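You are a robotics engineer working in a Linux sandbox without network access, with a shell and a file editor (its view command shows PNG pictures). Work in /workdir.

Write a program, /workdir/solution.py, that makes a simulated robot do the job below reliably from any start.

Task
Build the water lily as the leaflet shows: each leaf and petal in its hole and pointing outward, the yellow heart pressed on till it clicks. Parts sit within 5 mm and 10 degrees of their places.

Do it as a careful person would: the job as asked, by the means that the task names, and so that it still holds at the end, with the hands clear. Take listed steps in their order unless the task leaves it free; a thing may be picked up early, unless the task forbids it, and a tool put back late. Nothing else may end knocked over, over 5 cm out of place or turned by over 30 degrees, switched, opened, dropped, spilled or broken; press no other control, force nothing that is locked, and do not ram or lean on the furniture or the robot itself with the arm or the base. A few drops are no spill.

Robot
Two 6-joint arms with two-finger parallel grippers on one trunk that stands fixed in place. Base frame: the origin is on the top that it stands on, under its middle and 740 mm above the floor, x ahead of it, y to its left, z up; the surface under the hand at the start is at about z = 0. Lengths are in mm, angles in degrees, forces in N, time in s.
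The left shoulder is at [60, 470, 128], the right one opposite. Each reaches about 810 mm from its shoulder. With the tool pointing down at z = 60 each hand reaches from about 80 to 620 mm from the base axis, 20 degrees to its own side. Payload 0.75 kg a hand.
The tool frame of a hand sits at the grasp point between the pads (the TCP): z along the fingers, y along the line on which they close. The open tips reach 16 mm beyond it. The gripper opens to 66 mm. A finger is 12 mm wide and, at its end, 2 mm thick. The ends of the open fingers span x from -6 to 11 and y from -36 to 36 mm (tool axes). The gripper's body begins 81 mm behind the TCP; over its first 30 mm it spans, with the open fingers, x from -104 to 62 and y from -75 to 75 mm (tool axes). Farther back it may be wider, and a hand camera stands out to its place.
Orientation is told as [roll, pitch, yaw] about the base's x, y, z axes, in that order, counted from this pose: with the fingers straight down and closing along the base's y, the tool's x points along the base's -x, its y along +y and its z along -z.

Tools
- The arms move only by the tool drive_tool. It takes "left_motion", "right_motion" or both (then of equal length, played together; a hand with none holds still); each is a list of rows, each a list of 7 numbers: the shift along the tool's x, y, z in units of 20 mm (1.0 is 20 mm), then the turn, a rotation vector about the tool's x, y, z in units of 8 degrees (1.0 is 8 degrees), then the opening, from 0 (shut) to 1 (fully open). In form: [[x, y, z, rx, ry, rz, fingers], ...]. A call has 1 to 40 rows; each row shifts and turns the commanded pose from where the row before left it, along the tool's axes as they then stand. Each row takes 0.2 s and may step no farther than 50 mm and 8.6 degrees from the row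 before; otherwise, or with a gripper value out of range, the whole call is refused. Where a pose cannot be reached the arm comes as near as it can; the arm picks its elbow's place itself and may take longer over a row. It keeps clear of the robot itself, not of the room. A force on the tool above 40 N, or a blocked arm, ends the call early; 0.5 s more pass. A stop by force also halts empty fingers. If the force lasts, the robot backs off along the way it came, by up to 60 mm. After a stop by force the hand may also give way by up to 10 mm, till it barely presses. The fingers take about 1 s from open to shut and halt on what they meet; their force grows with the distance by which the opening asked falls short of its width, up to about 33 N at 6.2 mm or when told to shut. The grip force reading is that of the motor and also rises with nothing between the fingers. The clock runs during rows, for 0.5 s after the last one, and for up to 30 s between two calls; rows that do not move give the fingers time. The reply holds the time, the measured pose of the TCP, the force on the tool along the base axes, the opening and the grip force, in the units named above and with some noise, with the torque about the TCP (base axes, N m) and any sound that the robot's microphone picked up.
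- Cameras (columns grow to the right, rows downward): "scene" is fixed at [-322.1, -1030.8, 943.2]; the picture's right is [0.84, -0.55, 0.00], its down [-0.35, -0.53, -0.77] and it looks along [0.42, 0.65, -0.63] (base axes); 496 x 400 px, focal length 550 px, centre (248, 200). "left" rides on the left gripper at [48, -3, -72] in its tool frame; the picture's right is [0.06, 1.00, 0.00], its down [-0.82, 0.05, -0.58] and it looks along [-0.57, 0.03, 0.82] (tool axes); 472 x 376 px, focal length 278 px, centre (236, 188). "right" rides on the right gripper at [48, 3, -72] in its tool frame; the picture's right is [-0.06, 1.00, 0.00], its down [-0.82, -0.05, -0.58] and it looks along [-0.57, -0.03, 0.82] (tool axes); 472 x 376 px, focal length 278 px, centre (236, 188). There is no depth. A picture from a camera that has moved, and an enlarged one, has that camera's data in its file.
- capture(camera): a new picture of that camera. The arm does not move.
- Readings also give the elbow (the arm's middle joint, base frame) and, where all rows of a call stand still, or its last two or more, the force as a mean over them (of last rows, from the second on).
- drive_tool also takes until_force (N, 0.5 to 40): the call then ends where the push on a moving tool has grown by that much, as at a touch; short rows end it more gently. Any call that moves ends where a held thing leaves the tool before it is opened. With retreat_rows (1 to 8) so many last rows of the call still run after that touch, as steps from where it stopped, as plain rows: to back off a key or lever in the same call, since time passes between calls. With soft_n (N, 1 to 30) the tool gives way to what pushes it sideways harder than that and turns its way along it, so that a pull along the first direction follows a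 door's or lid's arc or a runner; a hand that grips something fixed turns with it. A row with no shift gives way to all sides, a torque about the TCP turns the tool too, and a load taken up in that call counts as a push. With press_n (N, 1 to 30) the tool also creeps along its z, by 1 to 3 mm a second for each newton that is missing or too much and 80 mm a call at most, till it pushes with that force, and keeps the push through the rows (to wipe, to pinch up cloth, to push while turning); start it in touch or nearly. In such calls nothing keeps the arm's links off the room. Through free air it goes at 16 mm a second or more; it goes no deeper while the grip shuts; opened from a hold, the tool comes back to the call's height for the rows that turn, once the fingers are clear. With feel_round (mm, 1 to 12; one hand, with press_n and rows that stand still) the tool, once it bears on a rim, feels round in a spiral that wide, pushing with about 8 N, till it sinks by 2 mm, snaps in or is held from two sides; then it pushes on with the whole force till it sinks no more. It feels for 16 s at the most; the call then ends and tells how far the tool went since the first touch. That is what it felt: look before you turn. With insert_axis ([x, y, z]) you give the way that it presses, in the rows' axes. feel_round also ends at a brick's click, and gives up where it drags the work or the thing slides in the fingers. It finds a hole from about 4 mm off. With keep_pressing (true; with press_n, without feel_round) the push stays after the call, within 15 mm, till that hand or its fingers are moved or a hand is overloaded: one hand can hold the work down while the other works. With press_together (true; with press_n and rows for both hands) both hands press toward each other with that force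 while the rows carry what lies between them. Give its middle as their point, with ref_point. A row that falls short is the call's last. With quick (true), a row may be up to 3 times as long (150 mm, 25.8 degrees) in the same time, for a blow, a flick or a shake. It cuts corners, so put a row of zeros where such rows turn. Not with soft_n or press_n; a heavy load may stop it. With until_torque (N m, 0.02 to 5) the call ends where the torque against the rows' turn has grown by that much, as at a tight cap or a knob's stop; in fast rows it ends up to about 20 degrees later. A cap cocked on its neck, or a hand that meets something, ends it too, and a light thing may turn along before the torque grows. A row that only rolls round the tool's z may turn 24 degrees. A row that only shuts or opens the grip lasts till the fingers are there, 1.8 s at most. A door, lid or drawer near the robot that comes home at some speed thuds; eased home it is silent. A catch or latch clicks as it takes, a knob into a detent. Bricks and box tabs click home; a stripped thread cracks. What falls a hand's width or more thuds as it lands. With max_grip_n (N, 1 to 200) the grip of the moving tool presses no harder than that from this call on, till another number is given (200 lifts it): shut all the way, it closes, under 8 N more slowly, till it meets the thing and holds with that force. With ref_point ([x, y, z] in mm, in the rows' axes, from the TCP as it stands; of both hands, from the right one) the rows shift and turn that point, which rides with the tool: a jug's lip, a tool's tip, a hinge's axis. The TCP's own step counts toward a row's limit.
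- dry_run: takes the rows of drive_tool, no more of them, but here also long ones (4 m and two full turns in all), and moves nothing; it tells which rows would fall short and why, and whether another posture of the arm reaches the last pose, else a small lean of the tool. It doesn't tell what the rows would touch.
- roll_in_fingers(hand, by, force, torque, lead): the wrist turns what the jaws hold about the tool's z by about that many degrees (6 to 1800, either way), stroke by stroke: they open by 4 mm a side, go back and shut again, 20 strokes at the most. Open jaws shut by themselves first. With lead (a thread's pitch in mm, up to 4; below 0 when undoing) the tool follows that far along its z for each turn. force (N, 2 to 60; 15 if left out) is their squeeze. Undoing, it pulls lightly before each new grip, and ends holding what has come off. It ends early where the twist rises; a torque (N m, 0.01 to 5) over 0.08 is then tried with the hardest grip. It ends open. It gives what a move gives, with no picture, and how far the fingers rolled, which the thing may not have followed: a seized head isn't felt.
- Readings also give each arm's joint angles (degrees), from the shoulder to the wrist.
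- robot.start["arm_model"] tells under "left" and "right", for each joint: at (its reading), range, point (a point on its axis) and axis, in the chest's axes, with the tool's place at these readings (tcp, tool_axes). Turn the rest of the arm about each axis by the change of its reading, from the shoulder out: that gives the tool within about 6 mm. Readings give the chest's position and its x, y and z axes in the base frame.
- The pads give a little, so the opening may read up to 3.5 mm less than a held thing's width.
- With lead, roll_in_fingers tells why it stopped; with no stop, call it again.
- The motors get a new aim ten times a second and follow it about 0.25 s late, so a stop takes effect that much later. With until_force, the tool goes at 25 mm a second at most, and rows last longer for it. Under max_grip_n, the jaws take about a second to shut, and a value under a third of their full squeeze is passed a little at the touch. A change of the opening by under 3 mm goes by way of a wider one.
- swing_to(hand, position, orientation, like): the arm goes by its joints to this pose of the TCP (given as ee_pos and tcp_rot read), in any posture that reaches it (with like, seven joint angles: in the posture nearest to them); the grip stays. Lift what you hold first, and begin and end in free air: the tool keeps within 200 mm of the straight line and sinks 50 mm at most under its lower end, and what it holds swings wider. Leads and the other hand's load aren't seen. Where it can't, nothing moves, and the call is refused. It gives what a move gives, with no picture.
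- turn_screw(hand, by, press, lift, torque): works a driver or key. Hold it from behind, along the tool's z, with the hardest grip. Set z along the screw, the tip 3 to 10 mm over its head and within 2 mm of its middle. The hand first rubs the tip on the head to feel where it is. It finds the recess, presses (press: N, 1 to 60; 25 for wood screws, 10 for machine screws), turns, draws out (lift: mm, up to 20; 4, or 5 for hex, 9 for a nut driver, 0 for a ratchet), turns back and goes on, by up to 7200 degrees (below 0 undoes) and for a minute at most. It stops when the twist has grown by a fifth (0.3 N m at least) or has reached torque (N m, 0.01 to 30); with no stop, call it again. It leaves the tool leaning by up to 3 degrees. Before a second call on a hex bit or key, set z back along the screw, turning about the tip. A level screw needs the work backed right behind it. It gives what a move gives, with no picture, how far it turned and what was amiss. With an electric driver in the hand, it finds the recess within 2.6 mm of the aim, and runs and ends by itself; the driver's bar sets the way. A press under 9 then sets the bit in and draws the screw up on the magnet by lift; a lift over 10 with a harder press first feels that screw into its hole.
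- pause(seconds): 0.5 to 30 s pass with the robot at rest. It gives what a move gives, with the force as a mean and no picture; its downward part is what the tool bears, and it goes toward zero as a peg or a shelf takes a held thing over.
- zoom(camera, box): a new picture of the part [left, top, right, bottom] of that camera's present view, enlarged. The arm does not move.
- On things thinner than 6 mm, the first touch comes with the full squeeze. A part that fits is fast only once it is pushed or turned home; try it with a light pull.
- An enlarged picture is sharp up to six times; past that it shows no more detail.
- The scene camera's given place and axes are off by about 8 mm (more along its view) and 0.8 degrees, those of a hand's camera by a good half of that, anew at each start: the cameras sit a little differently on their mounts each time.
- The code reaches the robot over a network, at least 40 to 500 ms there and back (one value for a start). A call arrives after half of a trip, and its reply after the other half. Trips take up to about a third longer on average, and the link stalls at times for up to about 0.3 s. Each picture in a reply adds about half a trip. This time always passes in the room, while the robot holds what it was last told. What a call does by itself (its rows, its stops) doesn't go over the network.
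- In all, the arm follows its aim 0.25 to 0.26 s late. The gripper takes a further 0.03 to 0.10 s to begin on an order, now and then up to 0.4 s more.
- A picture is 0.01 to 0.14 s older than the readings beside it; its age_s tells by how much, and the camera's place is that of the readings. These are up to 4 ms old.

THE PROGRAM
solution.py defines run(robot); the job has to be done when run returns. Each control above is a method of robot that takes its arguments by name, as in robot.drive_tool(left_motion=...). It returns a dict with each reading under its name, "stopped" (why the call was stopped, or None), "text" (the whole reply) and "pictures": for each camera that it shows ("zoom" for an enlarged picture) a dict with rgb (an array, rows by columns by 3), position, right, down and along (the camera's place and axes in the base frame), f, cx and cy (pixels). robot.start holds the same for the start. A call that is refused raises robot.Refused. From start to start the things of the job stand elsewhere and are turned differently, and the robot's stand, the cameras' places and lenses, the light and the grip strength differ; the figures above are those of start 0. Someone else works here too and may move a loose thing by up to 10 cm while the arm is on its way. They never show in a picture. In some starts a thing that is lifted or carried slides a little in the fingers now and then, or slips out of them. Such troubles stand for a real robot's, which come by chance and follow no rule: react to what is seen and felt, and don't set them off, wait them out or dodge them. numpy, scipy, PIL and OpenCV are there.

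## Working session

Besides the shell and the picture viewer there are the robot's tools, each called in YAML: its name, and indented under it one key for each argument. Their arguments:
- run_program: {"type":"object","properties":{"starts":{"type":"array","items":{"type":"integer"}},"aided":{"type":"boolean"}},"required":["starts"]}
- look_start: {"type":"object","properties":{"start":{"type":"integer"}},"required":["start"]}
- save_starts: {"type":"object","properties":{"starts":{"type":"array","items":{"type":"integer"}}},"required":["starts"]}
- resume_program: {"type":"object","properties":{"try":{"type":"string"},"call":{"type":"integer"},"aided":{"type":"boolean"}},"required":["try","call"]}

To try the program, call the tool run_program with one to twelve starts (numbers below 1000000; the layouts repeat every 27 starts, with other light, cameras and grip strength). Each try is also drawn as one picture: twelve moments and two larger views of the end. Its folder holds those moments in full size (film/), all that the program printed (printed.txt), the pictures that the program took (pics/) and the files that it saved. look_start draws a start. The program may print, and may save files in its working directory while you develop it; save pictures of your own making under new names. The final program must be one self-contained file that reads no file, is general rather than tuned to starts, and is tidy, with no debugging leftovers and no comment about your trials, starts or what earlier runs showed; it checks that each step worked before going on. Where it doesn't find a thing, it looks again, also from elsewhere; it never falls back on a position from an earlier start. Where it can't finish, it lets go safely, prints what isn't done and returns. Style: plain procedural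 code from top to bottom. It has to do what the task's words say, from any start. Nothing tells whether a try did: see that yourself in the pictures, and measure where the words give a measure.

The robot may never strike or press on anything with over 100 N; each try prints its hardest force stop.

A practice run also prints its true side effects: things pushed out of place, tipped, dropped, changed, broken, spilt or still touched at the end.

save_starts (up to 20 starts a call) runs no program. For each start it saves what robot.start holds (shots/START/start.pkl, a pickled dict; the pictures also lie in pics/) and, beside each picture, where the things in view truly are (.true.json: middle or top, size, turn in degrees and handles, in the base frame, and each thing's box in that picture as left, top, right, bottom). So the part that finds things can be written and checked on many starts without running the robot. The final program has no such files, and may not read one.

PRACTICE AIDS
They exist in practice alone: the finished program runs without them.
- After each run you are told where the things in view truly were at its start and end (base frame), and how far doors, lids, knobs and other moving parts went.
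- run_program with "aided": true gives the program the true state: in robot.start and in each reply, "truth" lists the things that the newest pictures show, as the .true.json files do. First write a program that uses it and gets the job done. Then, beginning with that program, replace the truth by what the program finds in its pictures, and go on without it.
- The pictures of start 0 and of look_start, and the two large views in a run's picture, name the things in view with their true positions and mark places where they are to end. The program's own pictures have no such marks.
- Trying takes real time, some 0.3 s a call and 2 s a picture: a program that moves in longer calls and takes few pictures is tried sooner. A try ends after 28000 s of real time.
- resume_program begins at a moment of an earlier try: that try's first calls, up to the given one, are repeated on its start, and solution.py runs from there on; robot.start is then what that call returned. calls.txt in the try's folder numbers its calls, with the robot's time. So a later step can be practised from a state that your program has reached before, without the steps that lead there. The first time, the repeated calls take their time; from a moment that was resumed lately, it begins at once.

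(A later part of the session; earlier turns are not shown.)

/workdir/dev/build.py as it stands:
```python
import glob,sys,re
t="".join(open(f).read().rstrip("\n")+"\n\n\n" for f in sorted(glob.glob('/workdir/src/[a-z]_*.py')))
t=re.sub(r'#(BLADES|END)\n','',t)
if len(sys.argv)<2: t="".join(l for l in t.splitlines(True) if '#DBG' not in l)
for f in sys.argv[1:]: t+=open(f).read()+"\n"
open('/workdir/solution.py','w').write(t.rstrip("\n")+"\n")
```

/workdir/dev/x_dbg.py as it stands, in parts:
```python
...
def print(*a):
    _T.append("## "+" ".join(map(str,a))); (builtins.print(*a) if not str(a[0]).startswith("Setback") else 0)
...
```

```bash
cd /workdir; cat src/h_calib.py src/i_survey.py src/j_parts.py
```

```text
# ---------------------------------------------------------------- calibrating the arms
# The pad and the boards lie flat on the table, so seeing them from several postures tells each
# arm's errors: six joint offsets, six of its base and six of its camera's mount.

ERROR_SPREAD = np.array([1, 1, 1, 3, 3, 3, 8, 8, 1.5, 0.4, 0.4, 0.4, 0.4, 0.2, 0.5, 0.4, 0.4, 0.4])
SIGHTING_NOISE = np.array([0.3, 0.3, 0.4, 0.15, 0.15, 0.1])
ANY_YAW = range(0, 360, 4)


def adjust(job):
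    """Fits the arms' errors and the fixtures' places to all sightings. Gives the misfit that is left."""
    marks = list({id(sighting.mark): sighting.mark for sighting in job.sightings}.values())

    def misfits(values):
        for mark, place in zip(marks, values[36:].reshape(-1, 3)):
            mark.place, mark.pose = place, flat_pose(*place)
        rows = []
        for arm, errors in zip(job.arms, values[:36].reshape(2, 18)):
            arm.errors = errors
            rows.append(errors / ERROR_SPREAD)
            own = [sighting for sighting in job.sightings if sighting.arm is arm]
            if own:
                seen = tool_pose(arm, np.array([s.joints for s in own])) @ camera_mount(arm) @ [s.seen for s in own]
                steps = to_step(inverse([s.mark.pose for s in own]) @ seen)
                rows += [s.weight @ step for s, step in zip(own, steps)]
        return np.concatenate(rows)

    start = np.concatenate([arm.errors for arm in job.arms] + [mark.place for mark in marks])
    return np.square(misfits(least_squares(misfits, start, method="lm", ftol=1e-4).x)).sum()


def note_sighting(job, name, view, fit):
    """Adds a sighting; where it disagrees with the earlier ones, the thing has been moved."""
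    fresh = Record(place=np.r_[fit.pose[:2, 3], heading(fit.pose[:3, 0])])
    spread = np.diag(SIGHTING_NOISE ** 2) + inverse(fit.firmness + 1e-3 * np.eye(6))
    sighting = Record(arm=view.arm, joints=view.joints, seen=inverse(view.camera) @ fit.pose,
                      weight=inverse(np.linalg.cholesky(spread)), mark=job.marks.get(name, fresh))
    job.sightings.append(sighting)
    misfit = adjust(job)
    if misfit > job.misfit + 40:
        sighting.mark = fresh
        misfit = adjust(job)
    job.marks[name], job.misfit = sighting.mark, misfit
    job.fixtures.update({name: mark.pose for name, mark in job.marks.items()})


def fixture_edges(job, name):
    return pad_edges(job.filled) if name == "pad" else board_edges(name)


def search_fixture(view, edges, guess, yaws, reach):
    """Searches a view for the pad or a board near a guessed pose."""
    ray = unit(guess[:3, 3] - view.camera[:3, 3])
    guesses, sets = [], []
    for frame in guess @ pose(turn("z", yaws)):
        points, tangents, weights = edges(moved(inverse(frame), view.camera[:3, 3]))
        some = np.linspace(0, len(points) - 1, 150).astype(int)
        for depth in np.linspace(-0.4, 0.4, 5) * reach:
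            guesses.append(shift(*ray * depth) @ frame)
            sets.append((moved(guesses[-1], points[some]), tangents[some] @ frame[:3, :3].T, weights[some]))
    scores, shifts = slide_over(view, *map(np.array, zip(*sets)), 2.5, reach)
    starts = [shift(*shifts[i]) @ guesses[i] for i in np.argsort(-scores)[:8]]
    return best_fit(fit_edges([view], start, edges, (6, 6, 4, 4, 3, 2, 2, 1, 1, 0.5, 0.5), slack=(30, 30, 30, 4, 4, 4))
                    for start in starts)


def sight_fixture(job, view, names, guess, yaws, reach):
    """Searches a view for one of these fixtures and notes it. Tells whether one was found."""
    view, fits = without_loose(job, view), {}
    for name in names:
        edges = fixture_edges(job, name)
        fits[name] = search_fixture(view, edges, guess, yaws, reach)
        if name == "pad" and np.ptp(yaws) > 72:
            fits[name] = max((fit_edges([view], frame, edges, (1, 1, 0.5)) for frame in
                              fits[name].pose @ pose(turn("z", range(0, 360, 72)))), key=lambda fit: (fit.share - 0.5) * fit.amount)
    name = max(names, key=lambda name: fits[name].share)
    trace(job, "sight " + name, [view], fits[name], fixture_edges(job, name))  #DBG
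    if fits[name].share < 0.68 or fits[name].amount < 50:
        return False
    note_sighting(job, name, view, fits[name])
    return True


def calibrate(job):
    """Lets each arm see the pad and the nearest board from several postures."""
    for arm in sorted(job.arms, key=lambda arm: -arm.joints[1]):
        board = min(job.marks, key=lambda name: length(job.fixtures[name][:3, 3] - arm.shoulder) + 999 * (name == "pad"))
        for name, roll, side in ((board, -120, 0), ("pad", -100, 90), ("pad", 0, 200),
                                 (board, 10, 120), (board, 120, 240), ("pad", 110, 300)):
            if look_at(job, [arm], job.fixtures[name][:3, 3], 220, turn("ZY", [side, 22]) @ UP, roll=roll):
                view = snap(job, arm)
                for yaws, reach in ((range(-8, 9, 4), 70), (ANY_YAW, 110)):
                    if sight_fixture(job, view, [name], job.fixtures[name], yaws, reach):
                        break


# ---------------------------------------------------------------- surveying the table

TABLE_CORE = Record(near=-40, far=560, right=-570, left=595)  # What is table before its edges are seen.


def colours(view):
    """Which pixels show wood, something grey, or the colour of each kind of part."""
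    if not view.colours:
        logs, glare = np.log(view.rgb + 10), view.rgb[..., 0] > 235
        red, yellow = np.moveaxis(logs[..., :2] - logs[..., 1:] - view.arm.cast * ~glare[..., None], -1, 0)
        size = int(48 * view.f / max(view.camera[2, 3], 100))
        lighter = cv2.morphologyEx(logs, cv2.MORPH_TOPHAT, np.ones((size, size)))
        cream = (yellow - 2.2 * red > 0.12) & (yellow > 0.18) & ~glare
        white = (red < 0.1) & (yellow < 0.17) & (lighter[..., 2] > 0.12) & (glare | (lighter[..., 1] > 0.2))
        view.colours.update({
            "wood": (yellow > 0.15) & (glare | (red + yellow > 0.36)) & (red < 0.4),
            "grey": (abs(red) < 0.16) & (yellow < 0.08 + 0.5 * red) & (view.rgb[..., 1] > 60),
            "leaf": (red < -0.13) & (yellow - red > 0.25), "large petal": (red > 0.15) & (yellow < -0.08),
            "small petal": (cream | white) & (red > -0.035) & (yellow < 0.65) & (yellow > -0.08) & (view.rgb[..., 1] > 90),
            "heart": (yellow > 0.5) & (yellow > 1.8 * red + 0.3) & (red > -0.1)})
    return view.colours


def seen_share(views, colour, points):
    """The share of the views that show this colour at each point, and how many have it in sight."""
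    hits, count = np.zeros(points.shape[:-1]), np.zeros(points.shape[:-1])
    for view in views:
        pixel = pixels(view, points)
        seen = in_sight(view, pixel) & (length(points - view.camera[:3, 3]) < 560)
        col, row = np.rint(pixel[seen]).astype(int).T
        hits[seen] += colours(view)[colour][row, col]
        count += seen
    return hits / np.maximum(count, 1), count


def table_cells(size, z):
    xs, ys = np.arange(-160, 760, size), np.arange(-900, 900, size)
    return grid(xs, ys, [z]).reshape(len(xs), len(ys), 3)


def peak(cells, values):
    return cells[np.unravel_index(values.argmax(), values.shape)]


def on_table(job, points, margin=0.0):
    low, high = np.array([[job.table.near, job.table.right], [job.table.far, job.table.left]])
    return ((points[..., :2] > low + margin) & (points[..., :2] < high - margin)).all(-1)


def survey(job, middle=(300, 0), half=(360, 900), distance=350):
    """Takes pictures from above till they cover this part of the table."""
    cells, views = table_cells(20, 0), []
    wanted = (abs(cells[..., :2] - middle) < half).all(-1) & on_table(job, cells, -90 if job.table is TABLE_CORE else 0)
    for arm in job.arms:
        wanted &= length(cells[..., :2] - arm.shoulder[:2]) > 115
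    for arm in sorted(job.arms, key=lambda arm: arm.joints[1], reverse=True):
        unseen = wanted & (cells[..., 1] * arm.shoulder[1] >= 0)
        while cv2.blur(unseen * 1.0, (3, 3)).max() > 0.6:
            target = peak(cells, cv2.GaussianBlur(unseen * 1.0, (0, 0), 4) * unseen)
            unseen &= length(cells - target) > 50
            if look_at(job, [arm], target, distance):
                views.append(snap(job, arm))
                unseen &= seen_share(views[-1:], "wood", cells)[1] == 0
    return views


def measure_table(job, views):
    """Finds the table's edges; walls may rise behind the far one and the left one."""
    cells = table_cells(10, 0)
    share, count = seen_share(views, "wood", cells)
    votes = (share - 0.3) * (count > 0)
    xs, ys = cells[:, 0, 0], cells[0, :, 1]
    along_y = np.cumsum(votes[(xs > 180) & (xs < 550)].sum(0)) - 1e-6 * ys
    along_x = np.cumsum(votes[:, along_y.argmin():along_y.argmax()].sum(1)) - 1e-6 * xs
    job.table = Record(near=min(xs[along_x.argmin()], TABLE_CORE.near), far=max(xs[along_x.argmax()], TABLE_CORE.far),
                       right=min(ys[along_y.argmin()], TABLE_CORE.right), left=max(ys[along_y.argmax()], TABLE_CORE.left))


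def find_leaflet(job, views):
    """Finds the place where the leaflet's lower edge and sides part the wood from the paper."""
    (high, wide), steps = LEAFLET_HALF, np.linspace(-0.95, 0.95, 10)
    inside, outside = (np.vstack([moved(LEAFLET_FACE, grid((steps - 1) * high / 2, (-wide - margin, wide + margin), [0])),
                                  grid([-margin * (1 if margin > 0 else 0.5)], steps * wide, [max(-margin, 0)])])
                       for margin in (-8, 8))
    best = np.array([job.table.far - 170, 0, 0])
    for spans, sizes in (((110, 500, 15), (11, 20, 5)), ((12, 24, 4), (3, 4, 1))):
        places = best + grid(*(np.arange(-span, span + 1, size) for span, size in zip(spans, sizes)))
        frames = pose(turn("z", places[:, 2]), places * [1, 1, 0])
        score = 0
        for points, sign in ((outside, 1), (inside, -1)):
            share, count = seen_share(views, "wood", moved(frames, points))
            score += sign * ((share - 0.5) * (count > 0)) @ np.repeat([1, 3], [20, 10])
        best = places[score.argmax()]
    job.fixtures["leaflet"] = flat_pose(*best)


def fixture_spots(job, views, colour, size, z):
    """Where on the table this colour fills the most of a square of this size, best first."""
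    cells = table_cells(10, z)
    filling = cv2.blur(seen_share(views, colour, cells)[0] * on_table(job, cells) * (cells[..., 0] < job.table.far - 70),
                       (size // 10,) * 2, borderType=cv2.BORDER_CONSTANT)
    while filling.max() > 0.2:
        spot = peak(cells, filling)
        filling[length(cells - spot) < 0.9 * size] = 0
        yield spot


def find_fixtures(job, views, names, colour, size, z):
    """Looks closer at the places where the views show the colour of the pad or of the boards."""
    before = len(job.sightings)
    for spot in fixture_spots(job, views, colour, size, z):
        names = [name for name in names if all(s.mark is not job.marks.get(name) for s in job.sightings[before:])]
        for distance in (330, 260):
            arm = names and look_at(job, job.arms, spot, distance)
            if not arm:
                break
            view = snap(job, arm)
            near = min(fixture_spots(job, [view], colour, size, z), key=lambda other: length(other - spot), default=spot)
            if sight_fixture(job, view, names, flat_pose(*near[:2], 0), ANY_YAW, 60):
                break
    return len(job.sightings) > before


def map_table(job):
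    """Finds the pad, the boards, the leaflet and the table's edges. Gives views of the whole table."""
    views = survey(job)
    if not find_fixtures(job, views, ["pad"], "leaf", 150, 15):
        raise Setback("the pad is not to be seen")
    find_fixtures(job, views, list(SOCKETS), "grey", 230, 8)
    calibrate(job)
    for view in views:
        view.camera = tool_pose(view.arm, view.joints) @ camera_mount(view.arm)
    measure_table(job, views)
    find_leaflet(job, views)
    return views


# ---------------------------------------------------------------- finding how a part lies

@lru_cache
def aspects(kind):
    """The part as seen from all sides, each in a frame at its middle whose z points to the eye."""
    heights = np.linspace(-0.995, 0.995, 40 if kind == "heart" else 220)
    around = np.arange(len(heights)) * (0 if kind == "heart" else 137.508)
    frames, sets = [], []
    for axes in turn("ZY", np.c_[around, np.degrees(np.arccos(heights))]):
        points, tangents, weights = part_edges(kind)(part_middle(kind) + 200 * axes[:, 2])
        some = np.linspace(0, len(points) - 1, 60).astype(int)
        frames.append(inverse(pose(axes, part_middle(kind))))
        sets.append((moved(frames[-1], points[some]), tangents[some] @ axes, weights[some]))
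    return np.array(frames), *map(np.array, zip(*sets))


def part_middle(kind):
    return part_points(kind).mean(0)


def search_part(view, kind, middle, count=14):
    """The poses in which a part near this point fits the view best."""
    frames, points, tangents, weights = aspects(kind)
    spins = pose(aligning(UP, view.camera[:3, 3] - middle) @ turn("z", np.arange(0, 360, 8)), middle)[:, None]
    guesses = (spins @ frames).reshape(-1, 4, 4)
    points, tangents = moved(spins, points), tangents @ np.swapaxes(spins[..., :3, :3], -1, -2)
    scores, shifts = slide_over(view, points.reshape(len(guesses), -1, 3), tangents.reshape(len(guesses), -1, 3),
                                np.tile(weights, (len(spins), 1)), 1.5, 26)
    guesses, chosen = pose(place=shifts) @ guesses, []
    for guess in guesses[np.argsort(-scores)[:300]]:
        if len(chosen) < count and all(np.sum(guess[:3, :3] * other[:3, :3]) < 2.9 for other in chosen):
            chosen.append(guess)
    fits = [fit_edges([view], guess, part_edges(kind), (3, 3, 2, 2, 1.5, 1, 1), slack=(6, 6, 6, 20, 20, 20)) for guess in chosen]
    return sorted(fits, key=lambda fit: -fit.share)


def without_known(job, view, height, but=None):
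    """The view without the known parts; for a look at something on top of the lily, only its edges are hidden."""
    bodies = []
    for seat in job.filled:
        points = moved(job.fixtures["pad"] @ SEATED[seat], part_points(SEATS[seat][0]))
        whole = height < points[:, 2].mean() or SEATS[seat][0] == "heart"
        bodies += [points] if whole else [points[:8]] + [points[i:i + 3] for i in range(12, len(points) - 2)]
    return without(without_loose(job, view, but), bodies)


def best_clue(job, views, kind, tried):
    """The place where the views show most of this kind's colour that nothing known explains, or None."""
    scenery = [moved(job.fixtures["leaflet"] @ LEAFLET_FACE, grid((x, x + 50), (y, y + 70), [0]))
               for x, y in grid(*(np.arange(-half, half, size) for half, size in zip(LEAFLET_HALF, (50, 70))))]
    scenery += [moved(job.fixtures["leaflet"], grid((0, 195), (-210, 210), [0])), np.vstack([ring(42, z, 12) for z in (0, 45)])]
    if kind == "small petal":
        scenery += [ring(100, 20, 12) + arm.shoulder * [1, 1, 0] for arm in job.arms]
    if kind == "leaf":
        scenery.append(moved(job.fixtures["pad"], np.vstack([ring(PAD_RADIUS, z, 24) for z in (0, PAD_TOP)])))
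    cells = table_cells(3, 14)
    share = seen_share([without(without_known(job, view, 0), scenery, 5) for view in views], kind, cells)[0]
    share *= on_table(job, cells, 10) * np.exp(-length(cells) / 1200)
    evidence = np.sqrt(cv2.GaussianBlur(share, (0, 0), 1.3) * cv2.GaussianBlur(share, (0, 0), 3.5))
    evidence[evidence < 0.015] = 0
    for spot in job.blanks:
        evidence *= 1 - 0.8 * np.exp(-np.square(length(cells - spot) / 70))
    for spot in tried:
        evidence[length(cells - spot) < 25] = 0
    return peak(cells, evidence) if evidence.any() else None


def open_seats(job, kind):
    return [seat for seat in range(len(SEATS)) if SEATS[seat][0] == kind and seat not in job.filled]


def in_seat(seat, frame):
    """Whether a part with this pose on the pad sits in this seat."""
    kind, home = SEATS[seat]
    off = inverse(home) @ frame
    return length(off[:3, 3]) < 3.8 and (angle(off[:3, 2], UP) if kind == "heart" else length(to_step(off)[3:])) < 8


def match_part(job, views, kinds, spot):
    """The best fit to all the views of a part near this spot; by the lily it may lie at any height."""
    fits = []
    for z in (15, 38, 60) if length(spot[:2] - job.fixtures["pad"][:2, 3]) < LILY_RADIUS else spot[2:]:
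        clear, middle = [without_known(job, view, z) for view in views], on_plane(views[0], pixels(views[0], spot), z)
        fits += [amended(fit_edges(clear, guess.pose, part_edges(kind), (4, 3, 3, 2, 2, 1, 1, 0.6, 0.6)), kind=kind)
                 for kind in kinds for view in clear for guess in search_part(view, kind, middle)[:3]]
    return max(fits, key=lambda fit: fit.share * fit.amount / (fit.amount + 12 * len(views)))


def inspect(job, kind, spot):
    """Looks at a spot from two sides for a part, likely of this kind. Tells whether it found one."""
    arm = look_at(job, job.arms, spot, 200)
    if not arm:
        return False
    views = [snap(job, arm, spot, 70)]
    fit = match_part(job, views, [kind], spot)
    trace(job, f"inspect {kind}", views, fit, part_edges(kind))  #DBG
    spot = moved(fit.pose, part_middle(kind))
    spot = on_plane(views[0], pixels(views[0], spot), np.clip(spot[2], 10, 65))
    if fit.share < 0.42 or not look_at(job, [arm], spot, 200, views[0].camera[:3, 3] - spot, 38):
        return False
    views.append(snap(job, arm, spot, 70))
    fit = match_part(job, views, [kind], spot)
    trace(job, f"inspect {kind}", views, fit, part_edges(kind))  #DBG
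    if fit.share < 0.75:
        fit = match_part(job, views, [other for other, *_ in STEPS], spot)
        trace(job, f"taken as {fit.kind}", views, fit, part_edges(fit.kind))  #DBG
    if fit.share < 0.48:
        return False
    seats = [seat for seat in open_seats(job, fit.kind) if in_seat(seat, inverse(job.fixtures["pad"]) @ fit.pose)]
    height = gaps(pad_solids(job.fixtures["pad"]), moved(fit.pose, part_points(fit.kind)), cap=99).min()
    loose = not seats and fit.amount > 40 and -5 < height < 45
    job.filled.update(seats)
    if loose:
        job.parts.append(Record(kind=fit.kind, pose=fit.pose))
    return bool(seats or loose)


def missing(job, kind):
    """How many parts of a kind are neither seated nor known to lie somewhere."""
    return len(open_seats(job, kind)) - sum(part.kind == kind for part in job.parts)


def find_parts(job, views, kinds=("large petal", "leaf", "heart", "small petal"), patience=16):
    """Follows up the views' clues to the missing parts; places that showed nothing count less from then on."""
    for kind in kinds:
        tried = []
        for _ in range(missing(job, kind) + patience):
            spot = best_clue(job, views, kind, tried) if missing(job, kind) > 0 else None
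            if spot is None:
                break
            tried.append(spot)
            if not inspect(job, kind, spot):
                job.blanks.append(spot)


def find_lost(job, part):
    """Looks for a part where it was last, then round about, then on the pad if that is near."""
    spot = np.r_[moved(part.pose, part_middle(part.kind))[:2], 15]
    if missing(job, part.kind) > 0:
        inspect(job, part.kind, spot)
    if missing(job, part.kind) > 0:
        find_parts(job, survey(job, spot[:2], (150, 150), 320), [part.kind])
    for other in moved(job.fixtures["pad"], ring(45, PIN_TOP + 5, 6)):
        if missing(job, part.kind) > 0 and length(other - spot) < 160:
            inspect(job, part.kind, other)
```

```bash
cd /workdir; cat src/k_plan.py; cat src/z_run.py
```

```text
# ---------------------------------------------------------------- planning a move
# A grasp is the tool's pose in the part's frame. Plans are weighed by a cost: zero for an easy,
# upright hand with room round it, endless for what cannot be done.

BITE, FINGER_ROOM, STAND_OFF, MOST_LEAN = 2.5, 9.0, 26.0, 68.0
RELAY_COST = 7.0  # For laying a part down and taking it up again.
# How far a part at rest is tilted: the way it is best seated from, and another way in which it stays put.
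RESTING_TILTS = {"leaf": (20, 174), "large petal": (39, 200), "small petal": (60, 213), "heart": (0, 75)}


@lru_cache
def grasps(kind):
    """Grasps across the heart's head; across a block's sides, its ends, or its front and back; across a blade."""
    hand = pose(DOWN) @ shift(-FINGER_TIP[0], 0, BITE - FINGER_TIP[2])
    if kind == "heart":
        return pose(turn("ZY", grid(range(0, 360, 15), range(-180, 180, 15))), (0, 0, 26.5)) @ hand
    height, slope, outline = BLADES[kind]
    leans = np.arange(slope - 42, max(slope + 205, 225), 5)
    over_blade = max(height + (BLOCK_HIGH[1] + FINGER_ROOM / 2) * np.tan(np.radians(slope)) + BITE, 11)
    found = [pose(turn("XZ", grid(leans, (90, 270))), BLOCK_HIGH * UP / 2),
             pose(turn("ZYZ", grid(range(160, 381, 10), [90], (90, 270))), (BLOCK_HIGH - PEG_LENGTH) * UP / 2),
             blade(kind).frame @ pose(turn("XZ", grid(range(-220, 41, 10), (90, 270))), (0, max(outline)[1], 0))]
    if over_blade < BLOCK_HIGH[2]:
        found.append(pose(turn("YZ", grid(range(-80, 81, 5), (0, 180))), over_blade * UP))
    return np.concatenate(found) @ hand


def by_blade(grasp):
    return moved(grasp, FINGER_TIP)[..., 1] > 14


def endwise(grasp):
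    """Whether a finger is under the peg; a part let go from such a grasp tends to tumble."""
    return abs(grasp[..., 2, 1]) > 0.5


def shakiness(kind, holds):
    """The cost of grasps that hold less well than one across the block's sides or the heart's head."""
    return (20 * endwise(holds) + 12 * by_blade(holds) + 6 * (abs(holds[:, 1, 1]) > 0.7)) * (kind != "heart")


def held_width(kind, grasp):
    if kind == "heart":
        return np.full(grasp.shape[:-2], 2 * HEART_HEAD[1][0])
    across = np.where(by_blade(grasp), blade(kind).half[:, 0].max(), BLOCK_HIGH[0])
    return np.where(endwise(grasp), BLOCK_HIGH[2] + PEG_LENGTH, 2 * across)


def reach_costs(job, arm, part, places, holds):
    """The cost of the hand being at the part, for each of its places (rows) and grasps (columns)."""
    tools = places[:, None] @ holds
    backed, lifted = tools @ shift(0, 0, -STAND_OFF), shift(0, 0, STAND_OFF) @ tools
    lean = angle(tools[..., :3, 2], -UP)
    costs = np.where(lean < MOST_LEAN, (lean / 30) ** 2, np.inf)
    for near in (backed, lifted, tools):
        some = np.isfinite(costs)
        costs[some] += strain(arm, joints_for(arm, near[some]))
    widths, solids = held_width(part.kind, holds), obstacles(job, part)
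    for width in np.unique(widths):
        some = np.isfinite(costs) & (widths == width)
        gap = np.minimum(*(hand_gap(solids, near[some], width + FINGER_ROOM, 6) for near in (tools, backed)))
        costs[some] += np.where(gap > -4, ((6 - gap) / 3) ** 3, np.inf)
    some = np.isfinite(costs)
    gap = np.minimum(*(berth(job, arm, joints_for(arm, near[some])) for near in (tools, backed)))
    costs[some] += np.interp(gap, (-20, 0, 5, 10, 14), (130, 30, 8, 1, 0), left=np.inf)
    return costs


def pick_costs(job, arm, part, places, holds):
    """The cost of taking up the part at each place with each grasp; it grows where that has been tried before."""
    tries = sum(length(places[:, None, :3, 3] - spot) < 15 for spot in job.tries)
    return reach_costs(job, arm, part, places, holds) + shakiness(part.kind, holds) + 8 * tries + 0.7 * parked(arm)


def seating(job, arm, part, holds):
    """The open seats for a part, their poses on the pad, and the cost of each with each grasp."""
    spins = pose(turn("z", range(0, 360, 20) if part.kind == "heart" else [0]))
    seats, frames = map(np.array, zip(*[(seat, SEATS[seat][1] @ spin) for seat in open_seats(job, part.kind) for spin in spins]))
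    places = job.fixtures["pad"] @ frames
    loose = [piece for other in job.parts if other is not part for piece in part_solids(other.kind, other.pose)]
    covered = gaps(loose, moved(places, part_points(part.kind))).min(-1) < 1
    costs = reach_costs(job, arm, part, places, holds) + 30 * covered[:, None]
    peg_unseen = (holds[:, 1, 0] > 0) & (part.kind != "heart")
    costs = np.where(shakiness(part.kind, holds) > 0, np.inf, costs + 0.7 * peg_unseen)
    return Record(seats=seats, frames=frames, costs=costs)


def awkwardness(kind):
    """For each grasp, the cost of the tipping that is left to a part when a leaning hand lays it down."""
    upright = turn("x", RESTING_TILTS[kind][0]) @ UP
    return (np.maximum(angle(-grasps(kind)[:, :3, 2], upright) - 45, 0) / 12) ** 2


def onward_costs(job, part, places):
    """The cost of taking up the part at each of these places, all of one tilt, and of going on from there."""
    holds, costs = grasps(part.kind), np.inf
    lean = angle((places[0] @ holds)[:, :3, 2], -UP)
    for arm in job.arms:
        after = np.minimum(seating(job, arm, part, holds).costs.min(0), 5 * RELAY_COST + awkwardness(part.kind))
        best = np.argsort(np.where(lean < 56, after + shakiness(part.kind, holds) + (lean / 30) ** 2, np.inf))[:16]
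        costs = np.minimum(costs, (pick_costs(job, arm, part, places, holds[best]) + after[best]).min(1))
    return costs


def resting_places(job, part, tilt):
    """Poses in which the part could lie on free table at this tilt, and the cost of going on from there."""
    solids = obstacles(job, part) + [drum(job.fixtures["pad"], LILY_RADIUS - 15, 0, PIN_TOP)]
    spots = table_cells(25, 0).reshape(-1, 3)
    spots = spots[on_table(job, spots, 130) & (spots[:, 0] > 100) & (spots[:, 0] < TABLE_CORE.far - 110)]
    room = gaps(solids, spots + 5 * UP, cap=70, floor=False)
    order = np.argsort(abs(spots[:, 1]) / 10 - room)
    spots = np.vstack([spots[order[:40]], spots[order[40:][room[order[40:]] > 50][::5]]])
    lying = pose(turn("x", -tilt)) @ shift(*-part_middle(part.kind) / 2)
    places = set_down(part, (pose(turn("z", range(0, 360, 30)), spots[:, None]) @ lying).reshape(-1, 4, 4), 0)
    room = gaps(solids, moved(places, part_points(part.kind)), cap=30, floor=False).min(-1)
    return Record(places=places, costs=onward_costs(job, part, places) + ((30 - room) / 12) ** 3)


def set_down(part, places, drop):
    """The poses moved up or down till the part is this far over the table."""
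    lowest = moved(places, part_points(part.kind))[..., 2].min(-1)
    return pose(place=(drop - lowest)[..., None] * UP) @ places


def laying_down(job, arm, part, grasp, rests):
    """Where best to let go of a part, so that it lies, or tips over, into one of these resting places."""
    upward = -(rests.places @ grasp)[:, :3, 2]
    axes, lean, plans = unit(np.cross(upward, UP)), angle(upward[0], UP), []
    for tip, drop in grid(np.arange(0, min(lean, 72) + 1, 8), (0, 8, 16)):
        costs = rests.costs + (tip / 12) ** 2 + (drop / 7) ** 2
        some = costs + ((lean - tip) / 30) ** 2 < cheapest(plans).cost
        if some.any() and lean - tip < MOST_LEAN:
            tipped = Rotation.from_rotvec(axes[some] * tip, degrees=True).as_matrix() @ rests.places[some, :3, :3]
            tipped = set_down(part, pose(tipped, rests.places[some, :3, 3]), drop + 1)
            costs = costs[some] + reach_costs(job, arm, part, tipped, grasp[None])[:, 0]
            plans.append(Record(cost=costs.min(), pose=tipped[costs.argmin()]))
    return cheapest(plans)


def plan_relay(job, part, picks):
    """The best way to lay a part down after one of these picks; in the other resting pose only if need be."""
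    plans = []
    for tilt in RESTING_TILTS[part.kind]:
        if picks and cheapest(plans).cost > 2 * RELAY_COST:
            rests = resting_places(job, part, tilt)
            for pick in picks:
                laying = laying_down(job, pick.arm, part, pick.grasp, rests)
                plans.append(amended(pick, cost=pick.cost + RELAY_COST + laying.cost, laying=laying))
    return cheapest(plans)


def plan_pick(job, parts):
    """Chooses part, arm and grasp: straight to a seat if that is easy, else by way of the table."""
    picks, plans = [], []
    for arm in job.arms:
        for part in parts:
            holds = grasps(part.kind)
            costs = pick_costs(job, arm, part, part.pose[None], holds)[0]
            whole = costs + seating(job, arm, part, holds).costs.min(0)
            plans.append(Record(cost=whole.min(), arm=arm, part=part, grasp=holds[whole.argmin()]))
            handy = {costs.argmin(), *np.argsort(costs + awkwardness(part.kind))[:6]}
            picks += [Record(cost=costs[i], arm=arm, part=part, grasp=holds[i]) for i in handy if np.isfinite(costs[i])]
    if cheapest(plans).cost > cheapest(picks).cost + RELAY_COST:
        part = cheapest(picks).part
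        plans.append(plan_relay(job, part, [pick for pick in picks if pick.part is part]))
    return cheapest(plans)


def in_the_way(job, kind):
    """The loose parts that would be covered, or hard to grasp, once all of this kind are seated."""
    shade = moved(job.fixtures["pad"] @ [SEATED[seat] for seat in open_seats(job, kind)], part_points(kind))
    found = []
    for part in job.parts:
        points = part_points(part.kind)
        room = length(moved(part.pose, points)[:, None, :2] - shade.reshape(-1, 3)[:, :2]).min(1)
        if open_seats(job, part.kind) and (room < np.where(length(points[:, :2]) < 10, 16, 4)).any():
            found.append(part)
    return found


def way_out(job, arm):
    """The shift along the table after which the held part can be lifted past what lies over it."""
    part, solids = arm.held, obstacles(job, arm.held)
    ways = np.vstack([np.zeros(3)] + [ring(far, 3, 12) for far in (15, 30, 45)])
    path = np.concatenate([np.linspace(0 * ways, ways, 6), ways + np.arange(5, 60, 5)[:, None, None] * UP])
    tools = pose(place=path) @ tool_pose(arm)
    room = gaps(solids, moved(tools @ arm.grasp, part_points(part.kind)), cap=1, floor=False)
    rubbing = (room[0] - room.min(0)).sum(1) - 10 * hand_gap(solids, tools, arm.opening, 2).min(0)
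    joints = joints_for(arm, tools[5])
    return ways[np.argmin(rubbing + length(ways) / 3 + strain(arm, joints) - np.minimum(3 * berth(job, arm, joints), 30))]
# ---------------------------------------------------------------- the job

PATIENCE = 48  # Moves to spend on one part; a setback counts as three.


def look_again(job, kind):
    """Finds the pad, the boards and the loose parts of this kind anew, from other places than before."""
    job.parts = [part for part in job.parts if part.kind != kind]
    find_pad(job)
    views = survey(job, distance=350 - job.effort * 13 % 100)
    find_fixtures(job, views, list(SOCKETS), "grey", 230, 8)
    find_parts(job, views)


def fetch(job, kind):
    """Takes up a part that is in the lily's way, or one of this kind, or else one that lies in its way."""
    parts = [part for part in job.parts if part.kind == kind]
    plan = plan_pick(job, in_the_way(job, kind) if job.effort < PATIENCE / 2 else [])
    if np.isinf(plan.cost):
        plan = plan_pick(job, parts)
    if np.isinf(plan.cost):
        plan = plan_pick(job, [other for other in job.parts if other.kind != kind and open_seats(job, other.kind)
                               and any(length((other.pose - part.pose)[:3, 3]) < 90 for part in parts)])
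    if np.isinf(plan.cost):
        look_again(job, kind)
        raise Setback(f"there was no {kind} to pick up")
    trace(job, f"PICK {plan.part.kind} {plan.arm.name} {plan.part.pose[:3, 3].round()} tilt {angle(plan.part.pose[:3, 2], UP):.0f} cost {plan.cost:.1f} lean {angle(plan.grasp[:3, 2], -UP):.0f} {'xyz'[abs(plan.grasp[:3, 1]).argmax()]}" + " EARLY" * (plan.part.kind != kind))  #DBG
    pick_up(job, plan.arm, plan.part, plan.grasp)


def next_move(job):
    """Does the next thing that the lily needs. Tells whether the work has ended, with the hands clear."""
    kind = next((kind for kind, *_ in STEPS if open_seats(job, kind)), None)
    holder = next((arm for arm in job.arms if arm.held), None)
    if holder:
        deliver(job, holder, wanted=holder.held.kind == kind and job.effort < PATIENCE)
    elif job.effort >= PATIENCE or not kind and job.clicked and job.checked:
        for arm in job.arms:
            park(job, arm)
        return True
    elif "leaflet" not in job.fixtures:
        find_parts(job, map_table(job))
    elif job.lost:
        find_lost(job, job.lost.pop())
    elif kind:
        fetch(job, kind)
    elif not job.checked:
        check_seats(job, range(len(SEATS)))
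        job.checked = True
    else:
        job.checked = False
        press_heart(job)
    return False


def recover(job):
    """Gets the hands back into free air after a setback."""
    for arm in job.arms:
        if not holding(arm):
            let_go(job, arm)
        elif arm_gap([BLANKET], arm, arm.joints) < 0:
            go_straight(job, arm, shift(0, 0, STAND_OFF) @ tool_pose(arm), stride=8)
            travel(job, arm, reared(arm, arm.joints))
        anchor(job, arm)


def report(job):
    undone = [f"{len(open_seats(job, kind))} x {kind} not in place" for kind, *_ in STEPS if open_seats(job, kind)]
    if not job.clicked:
        undone.append("the heart has not clicked")
    print("Not done: " + ", ".join(undone) + "." if undone else "The water lily is built.")


def run(robot):
    arms = [start_arm(robot, "left", (60, 470, 128)), start_arm(robot, "right", (60, -470, 128))]
    job = Record(robot=robot, arms=arms, table=TABLE_CORE, fixtures={}, marks={}, sightings=[], misfit=0.0,
                 parts=[], lost=[], blanks=[], tries=[], filled=set(), effort=0, clicked=False, checked=False)
    upset, most_filled = True, 0
    while job.effort < PATIENCE + 15:
        try:
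            if upset:
                recover(job)
            upset = False
            if next_move(job):
                break
        except (Setback, robot.Refused) as setback:
            print(f"Setback: {setback}.")
            upset = True
            for arm in arms:
                arm.mishaps.append(arm.joints)
        job.effort += 3 if upset else 1
        if len(job.filled) > most_filled:
            most_filled, job.effort, job.tries = len(job.filled), 0, []
            for arm in arms:
                arm.mishaps = []
    report(job)
```

```bash
cd /workdir; cat src/l_handle.py; cat dev/ed.py
```

```text
# ---------------------------------------------------------------- picking up and putting down

def refit(view, frame, edges, reach, slack):
    """Fits a thing that should be within reach (mm) of this pose."""
    points, tangents, weights = edges(moved(inverse(frame), view.camera[:3, 3]))
    _, shifts = slide_over(view, moved(frame, points)[None], (tangents @ frame[:3, :3].T)[None], weights[None], 1, reach)
    return best_fit(fit_edges([view], start, edges, reaches, frame, slack) for start in (frame, shift(*shifts[0]) @ frame)
                    for reaches in ((4, 3, 3, 2, 2, 1, 1, 0.5, 0.5), (1.5, 1.5, 1, 1, 0.5, 0.5)))


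def forget(job, part):
    """Marks a part as one that has to be looked for."""
    job.parts = [other for other in job.parts if other is not part]
    job.lost.append(part)


def check_part(job, arm, part, reach, slack):
    """Updates a loose part's pose from a new picture."""
    middle = moved(part.pose, part_middle(part.kind))
    view = without_known(job, snap(job, arm, middle, 55), middle[2], part)
    fit = refit(view, part.pose, part_edges(part.kind), reach, slack)
    trace(job, "check part", [view], fit, part_edges(part.kind), part.pose)  #DBG
    if fit.share < 0.42:
        forget(job, part)
        raise Setback(f"a {part.kind} is not seen where it was")
    part.pose = fit.pose


def check_hold(job, arm):
    """Measures how the part sits in the fingers, in which it may have slid. Gives the view."""
    part, tool = arm.held, tool_pose(arm)
    part.pose = tool @ arm.grasp
    if not holding(arm):
        raise Setback(f"a {part.kind} is not in the fingers")
    view, pivot = snap(job, arm), tool @ shift(*FINGER_TIP)
    kept = refit(view, part.pose, part_edges(part.kind), 4, (0.6, 0.6, 0.6, *(0.7 + abs(arm.grasp[1, :3]))))
    slid = best_fit(refit(view, guess, part_edges(part.kind), 8, (3, 3, 3, *(1.5 + 5 * abs(arm.grasp[1, :3]))))
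                    for guess in pivot @ pose(turn("y", (0, -10, 10, -22, 22))) @ inverse(pivot) @ part.pose)
    fit = slid if slid.share > kept.share + 0.06 else kept
    trace(job, "check hold" + " slid" * (fit is slid), [view], fit, part_edges(part.kind), part.pose)  #DBG
    if fit.share > 0.5:
        part.pose, arm.grasp = fit.pose, inverse(tool) @ fit.pose
    else:
        arm.fumbled = True
    return view


def holding(arm):
    return bool(arm.held) and -4.5 < arm.opening - held_width(arm.held.kind, inverse(arm.grasp)) < 5


def pick_up(job, arm, part, grasp):
    """Takes up a part, looking at it twice on the way down."""
    job.tries.append(part.pose[:3, 3])
    take_turn(job, arm)
    arm.grip, back = FULL_OPENING, grasp @ shift(0, 0, -STAND_OFF)
    above, middle = reared(arm, joints_for(arm, part.pose @ back)), moved(part.pose, part_middle(part.kind))
    in_view = angle(moved(inverse(tool_pose(arm, above) @ camera_mount(arm)), middle), UP) < 26
    if in_view or not look_at(job, [arm], middle, 170, roll=above[5]):
        travel(job, arm, above)
    anchor(job, arm)
    check_part(job, arm, part, 10, (2, 2, 2, 1.5, 1.5, 1.5))
    arm.grip = held_width(part.kind, grasp) + 2 * FINGER_ROOM
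    travel(job, arm, joints_for(arm, part.pose @ back))
    check_part(job, arm, part, 5, (1, 1, 1, 1, 1, 1))
    set_grip(job, arm, held_width(part.kind, grasp) + FINGER_ROOM)
    go_straight(job, arm, part.pose @ grasp, stride=6)
    settle(job, arm, part.pose @ grasp, FINGER_TIP, (0.9, 0.9, 1.0))
    miss = inverse(tool_pose(arm)) @ part.pose @ grasp
    trace(job, f"grasp miss {to_step(miss).round(1)}")  #DBG
    if length(moved(miss, FINGER_TIP) - FINGER_TIP) > 3.5:
        raise Setback(f"the fingers did not get round a {part.kind}")
    set_grip(job, arm, 0)
    arm.held, arm.grasp = part, shift(*miss[:3, 3] * [1, 0, 1]) @ inverse(grasp)
    arm.fumbled, arm.taken_at = False, tool_pose(arm)
    if not holding(arm):
        raise Setback(f"the fingers missed a {part.kind}")
    for way in (way_out(job, arm), STAND_OFF * UP):
        if way.any():
            if way[2] < 9: trace(job, f"WAY OUT {way.round()}")  #DBG
            go_straight(job, arm, shift(*way) @ tool_pose(arm), stride=8)


def let_go(job, arm):
    """Opens the fingers a little and takes the hand up and away."""
    if arm.held:
        part, arm.held = arm.held, None
        part.pose = tool_pose(arm) @ arm.grasp
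        forget(job, part)
        set_grip(job, arm, max(held_width(part.kind, inverse(arm.grasp)), arm.opening) + FINGER_ROOM)
    if arm_gap([BLANKET], arm, arm.joints) < 0:
        go_straight(job, arm, tool_pose(arm) @ shift(0, 0, -STAND_OFF), stride=8)
        travel(job, arm, reared(arm, arm.joints))


def lay_down(job, arm, tool):
    """Lets go of the held part at this pose of the tool. The next time, another place will be tried."""
    travel(job, arm, joints_for(arm, shift(0, 0, STAND_OFF) @ tool))
    go_straight(job, arm, tool, stride=6)
    arm.mishaps.append(arm.joints)
    let_go(job, arm)


# ---------------------------------------------------------------- seating a part

def check_pad(job, view, pad):
    """The pad's pose in a view from close by; None if it is not where it was."""
    view = without_loose(job, view)
    fit = refit(view, pad, pad_edges(job.filled), 6, (2, 2, 1, 0.3, 0.3, 0.7))
    trace(job, "check pad", [view], fit, pad_edges(job.filled), pad)  #DBG
    return pad if fit.amount < 8 else fit.pose if fit.share > 0.55 else None


def find_pad(job):
    """Finds the pad again with an empty hand."""
    arm = look_at(job, job.arms, job.fixtures["pad"][:3, 3], 280)
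    if not (arm and sight_fixture(job, snap(job, arm), ["pad"], job.fixtures["pad"], ANY_YAW, 110)
            or find_fixtures(job, survey(job), ["pad"], "leaf", 150, 15)):
        raise Setback("the pad is not to be seen")


def insert(job, arm, seat, frame):
    """Brings the held part over its seat and lowers it in; the heart is pressed till it clicks."""
    part, heart = arm.held, arm.held.kind == "heart"
    depth, foot = (PIN_TOP - TIER_TOP, np.zeros(3)) if heart else (PEG_LENGTH, -PEG_LENGTH * UP)
    travel(job, arm, reared(arm, joints_for(arm, shift(0, 0, 30) @ job.fixtures["pad"] @ frame @ inverse(arm.grasp))))
    pad = check_pad(job, check_hold(job, arm), job.fixtures["pad"])
    for offset in np.vstack([np.zeros((2, 3)), ring(1.6, 0, 4)]):
        if pad is not None and not arm.fumbled:
            go_straight(job, arm, shift(0, 0, depth + 6) @ pad @ frame @ inverse(arm.grasp), stride=8)
            pad = check_pad(job, check_hold(job, arm), pad)
        if pad is None:
            return find_pad(job)
        if arm.fumbled:
            break
        home, point = shift(*offset) @ pad @ frame @ inverse(arm.grasp), moved(arm.grasp, foot)
        settle(job, arm, shift(0, 0, depth + 2.5) @ home, point, (0.45, 0.45, 1.2))
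        job.checked, job.clicked = False, job.clicked and not heart
        for aim in (depth - 4, -1, -7, -16) if heart else (depth - 4, -1, -7):
            trace(job, f"peg at {(moved(tool_pose(arm), point) - moved(home, point)).round(1)}")  #DBG
            go_straight(job, arm, shift(0, 0, aim) @ home, stride=2.5)
            height = moved(tool_pose(arm), point)[2] - moved(home, point)[2]
            on_rim = aim < 0 and height > depth - 3
            if on_rim or (job.clicked if heart else height < 3):
                break
        trace(job, f"peg ends {(moved(tool_pose(arm), point) - moved(home, point)).round(1)} aim {aim} {job.clicked}")  #DBG
        if (job.clicked or height < 4) if heart else height < 7.5:
            if aim < -1:
                follow(job, arm, arm.joints[None])
            let_go(job, arm)
            job.lost.pop()
            job.filled.add(seat)
            return check_seats(job, [seat])
        if height > depth + 2:
            break
    arm.fumbled = True
    raise Setback(f"a {part.kind} did not go into its place")


def press_heart(job):
    """Presses with shut fingers on a heart that sits on its pin but has not clicked."""
    find_pad(job)
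    top = moved(job.fixtures["pad"] @ SEATED[-1], HEART_HEAD[-1][1] * UP)
    arm = look_at(job, job.arms, top, 190)
    if arm:
        tool = pose(turn("z", heading(top - arm.shoulder)) @ DOWN, top) @ shift(*-FINGER_TIP)
        arm.grip = 0
        travel(job, arm, joints_for(arm, shift(0, 0, STAND_OFF) @ tool))
        go_straight(job, arm, shift(0, 0, 7) @ tool, stride=6)
        settle(job, arm, shift(0, 0, 7) @ tool, FINGER_TIP, (1, 1, 2))
        for aim in (-7, -14, -22):
            if not job.clicked:
                go_straight(job, arm, shift(0, 0, aim) @ tool, stride=2.5)
        let_go(job, arm)
    if not job.clicked:
        raise Setback("the heart did not click")


def covers_a_hole(job, seat):
    """Whether the part in this seat hangs over an empty hole, so that it has to come off again."""
    points = moved(SEATED[seat], part_points(SEATS[seat][0]))[:, :2]
    return any(length(points - SEATED[other][:2, 3]).min() < 9 for other in range(seat) if other not in job.filled)


def check_seats(job, seats):
    """Looks whether the parts, above all these, sit in their places; one that is not seen there counts as lost."""
    for _ in range(2):
        middle = moved(job.fixtures["pad"], np.mean([SEATED[seat][:3, 3] for seat in seats], 0) / 2)
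        arm = look_at(job, job.arms, middle, 190 + 4 * len(seats))
        if arm:
            view = without_loose(job, snap(job, arm))
            pad = refit(view, job.fixtures["pad"], pad_edges(job.filled), 12, (5, 5, 5, 2, 2, 4))
            trace(job, "pad after", [view], pad, pad_edges(job.filled), job.fixtures["pad"])  #DBG
            if pad.share > 0.6:
                break
        find_pad(job)
    else:
        raise Setback("the lily is not to be seen well")
    note_sighting(job, "pad", view, pad)
    for seat in sorted(job.filled):
        kind = SEATS[seat][0]
        others = [moved(pad.pose @ SEATED[other], part_points(SEATS[other][0])) for other in job.filled
                  if other > seat and SEATS[other][0] != kind]
        fit = refit(without(view, others, 0.5), pad.pose @ SEATED[seat], seated_edges(kind), 3, (0.5, 0.5, 3, 1.5, 1.5, 1.5))
        sits = fit.share > (0.5 if seat in seats else 0.25) and in_seat(seat, inverse(pad.pose) @ fit.pose)
        if seat in seats or fit.amount > 12 and not sits: trace(job, f"seated {seat}" + " GONE" * bool(fit.amount > 12 and not sits), [view], fit, seated_edges(kind), pad.pose @ SEATED[seat])  #DBG
        if fit.amount > 12 and not sits and not (kind == "heart" and job.clicked):
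            job.filled.remove(seat)
            forget(job, Record(kind=kind, pose=fit.pose))
        elif covers_a_hole(job, seat):
            job.filled.remove(seat)
            job.parts.append(Record(kind=kind, pose=fit.pose))


def deliver(job, arm, wanted):
    """Seats the held part if it is wanted now and can well be seated the way it is held; else lays it down."""
    take_turn(job, arm)
    travel(job, arm, reared(arm, arm.joints))
    check_hold(job, arm)
    part, grasp = arm.held, inverse(arm.grasp)
    options = seating(job, arm, part, grasp[None])
    best, cost = options.costs.argmin(), options.costs.min() if wanted and not arm.fumbled else np.inf
    relay = plan_relay(job, part, [Record(cost=0, arm=arm, grasp=grasp)] if cost > RELAY_COST else [])
    trace(job, f"deliver seat {options.seats[best]} cost {cost:.1f}" + (f" lay down {relay.cost:.1f} {relay.laying.pose[:3, 3].round()} up {relay.laying.pose[2, :3].round(1)}" if relay.cost < cost else ""))  #DBG
    if relay.cost < cost:
        lay_down(job, arm, relay.laying.pose @ grasp)
    elif np.isfinite(cost):
        insert(job, arm, options.seats[best], options.frames[best])
    else:
        lay_down(job, arm, shift(0, 0, 3) @ arm.taken_at)
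import glob,re
def _files(): return sorted(glob.glob('/workdir/src/*.py'))
def sub(a,b):
    hits=[f for f in _files() if a in open(f).read()]; assert len(hits)==1,(a,hits)
    t=open(hits[0]).read(); assert t.count(a)==1,(a,t.count(a)); open(hits[0],'w').write(t.replace(a,b))
def _span(name):
    for f in _files():
        t=open(f).read(); m=re.search(r'^(@lru_cache\n)?def %s\(.*?(?=\n\n\n|\s*\Z)'%name,t,re.S|re.M)
        if m: return f,t,m
    raise KeyError(name)
def put(name,new):
    f,t,m=_span(name); open(f,'w').write(re.sub(r'\n{4,}','\n\n\n',t[:m.start()]+new.strip('\n')+t[m.end():]))
def after(name,new):
    f,t,m=_span(name); open(f,'w').write(t[:m.end()]+'\n\n\n'+new.strip('\n')+t[m.end():])
if __name__=="__main__":
    import sys
    for n in sys.argv[1:]: print(_span(n)[2].group(0)+'\n')
```

```bash
cd /workdir/dev; python build.py x_dbg.py x_inj.py; cd ..; python -c "import solution; print('ok')"; wc -l solution.py; cp -r src tmp/src_015; ls runs | tail -15
```

```text
ok
1901 solution.py
013_start6
013_start7
013_start9
014_start1
014_start16
014_start18
014_start2
014_start20
014_start21
014_start22
014_start24
014_start3
014_start4
014_start7
014_start9
```

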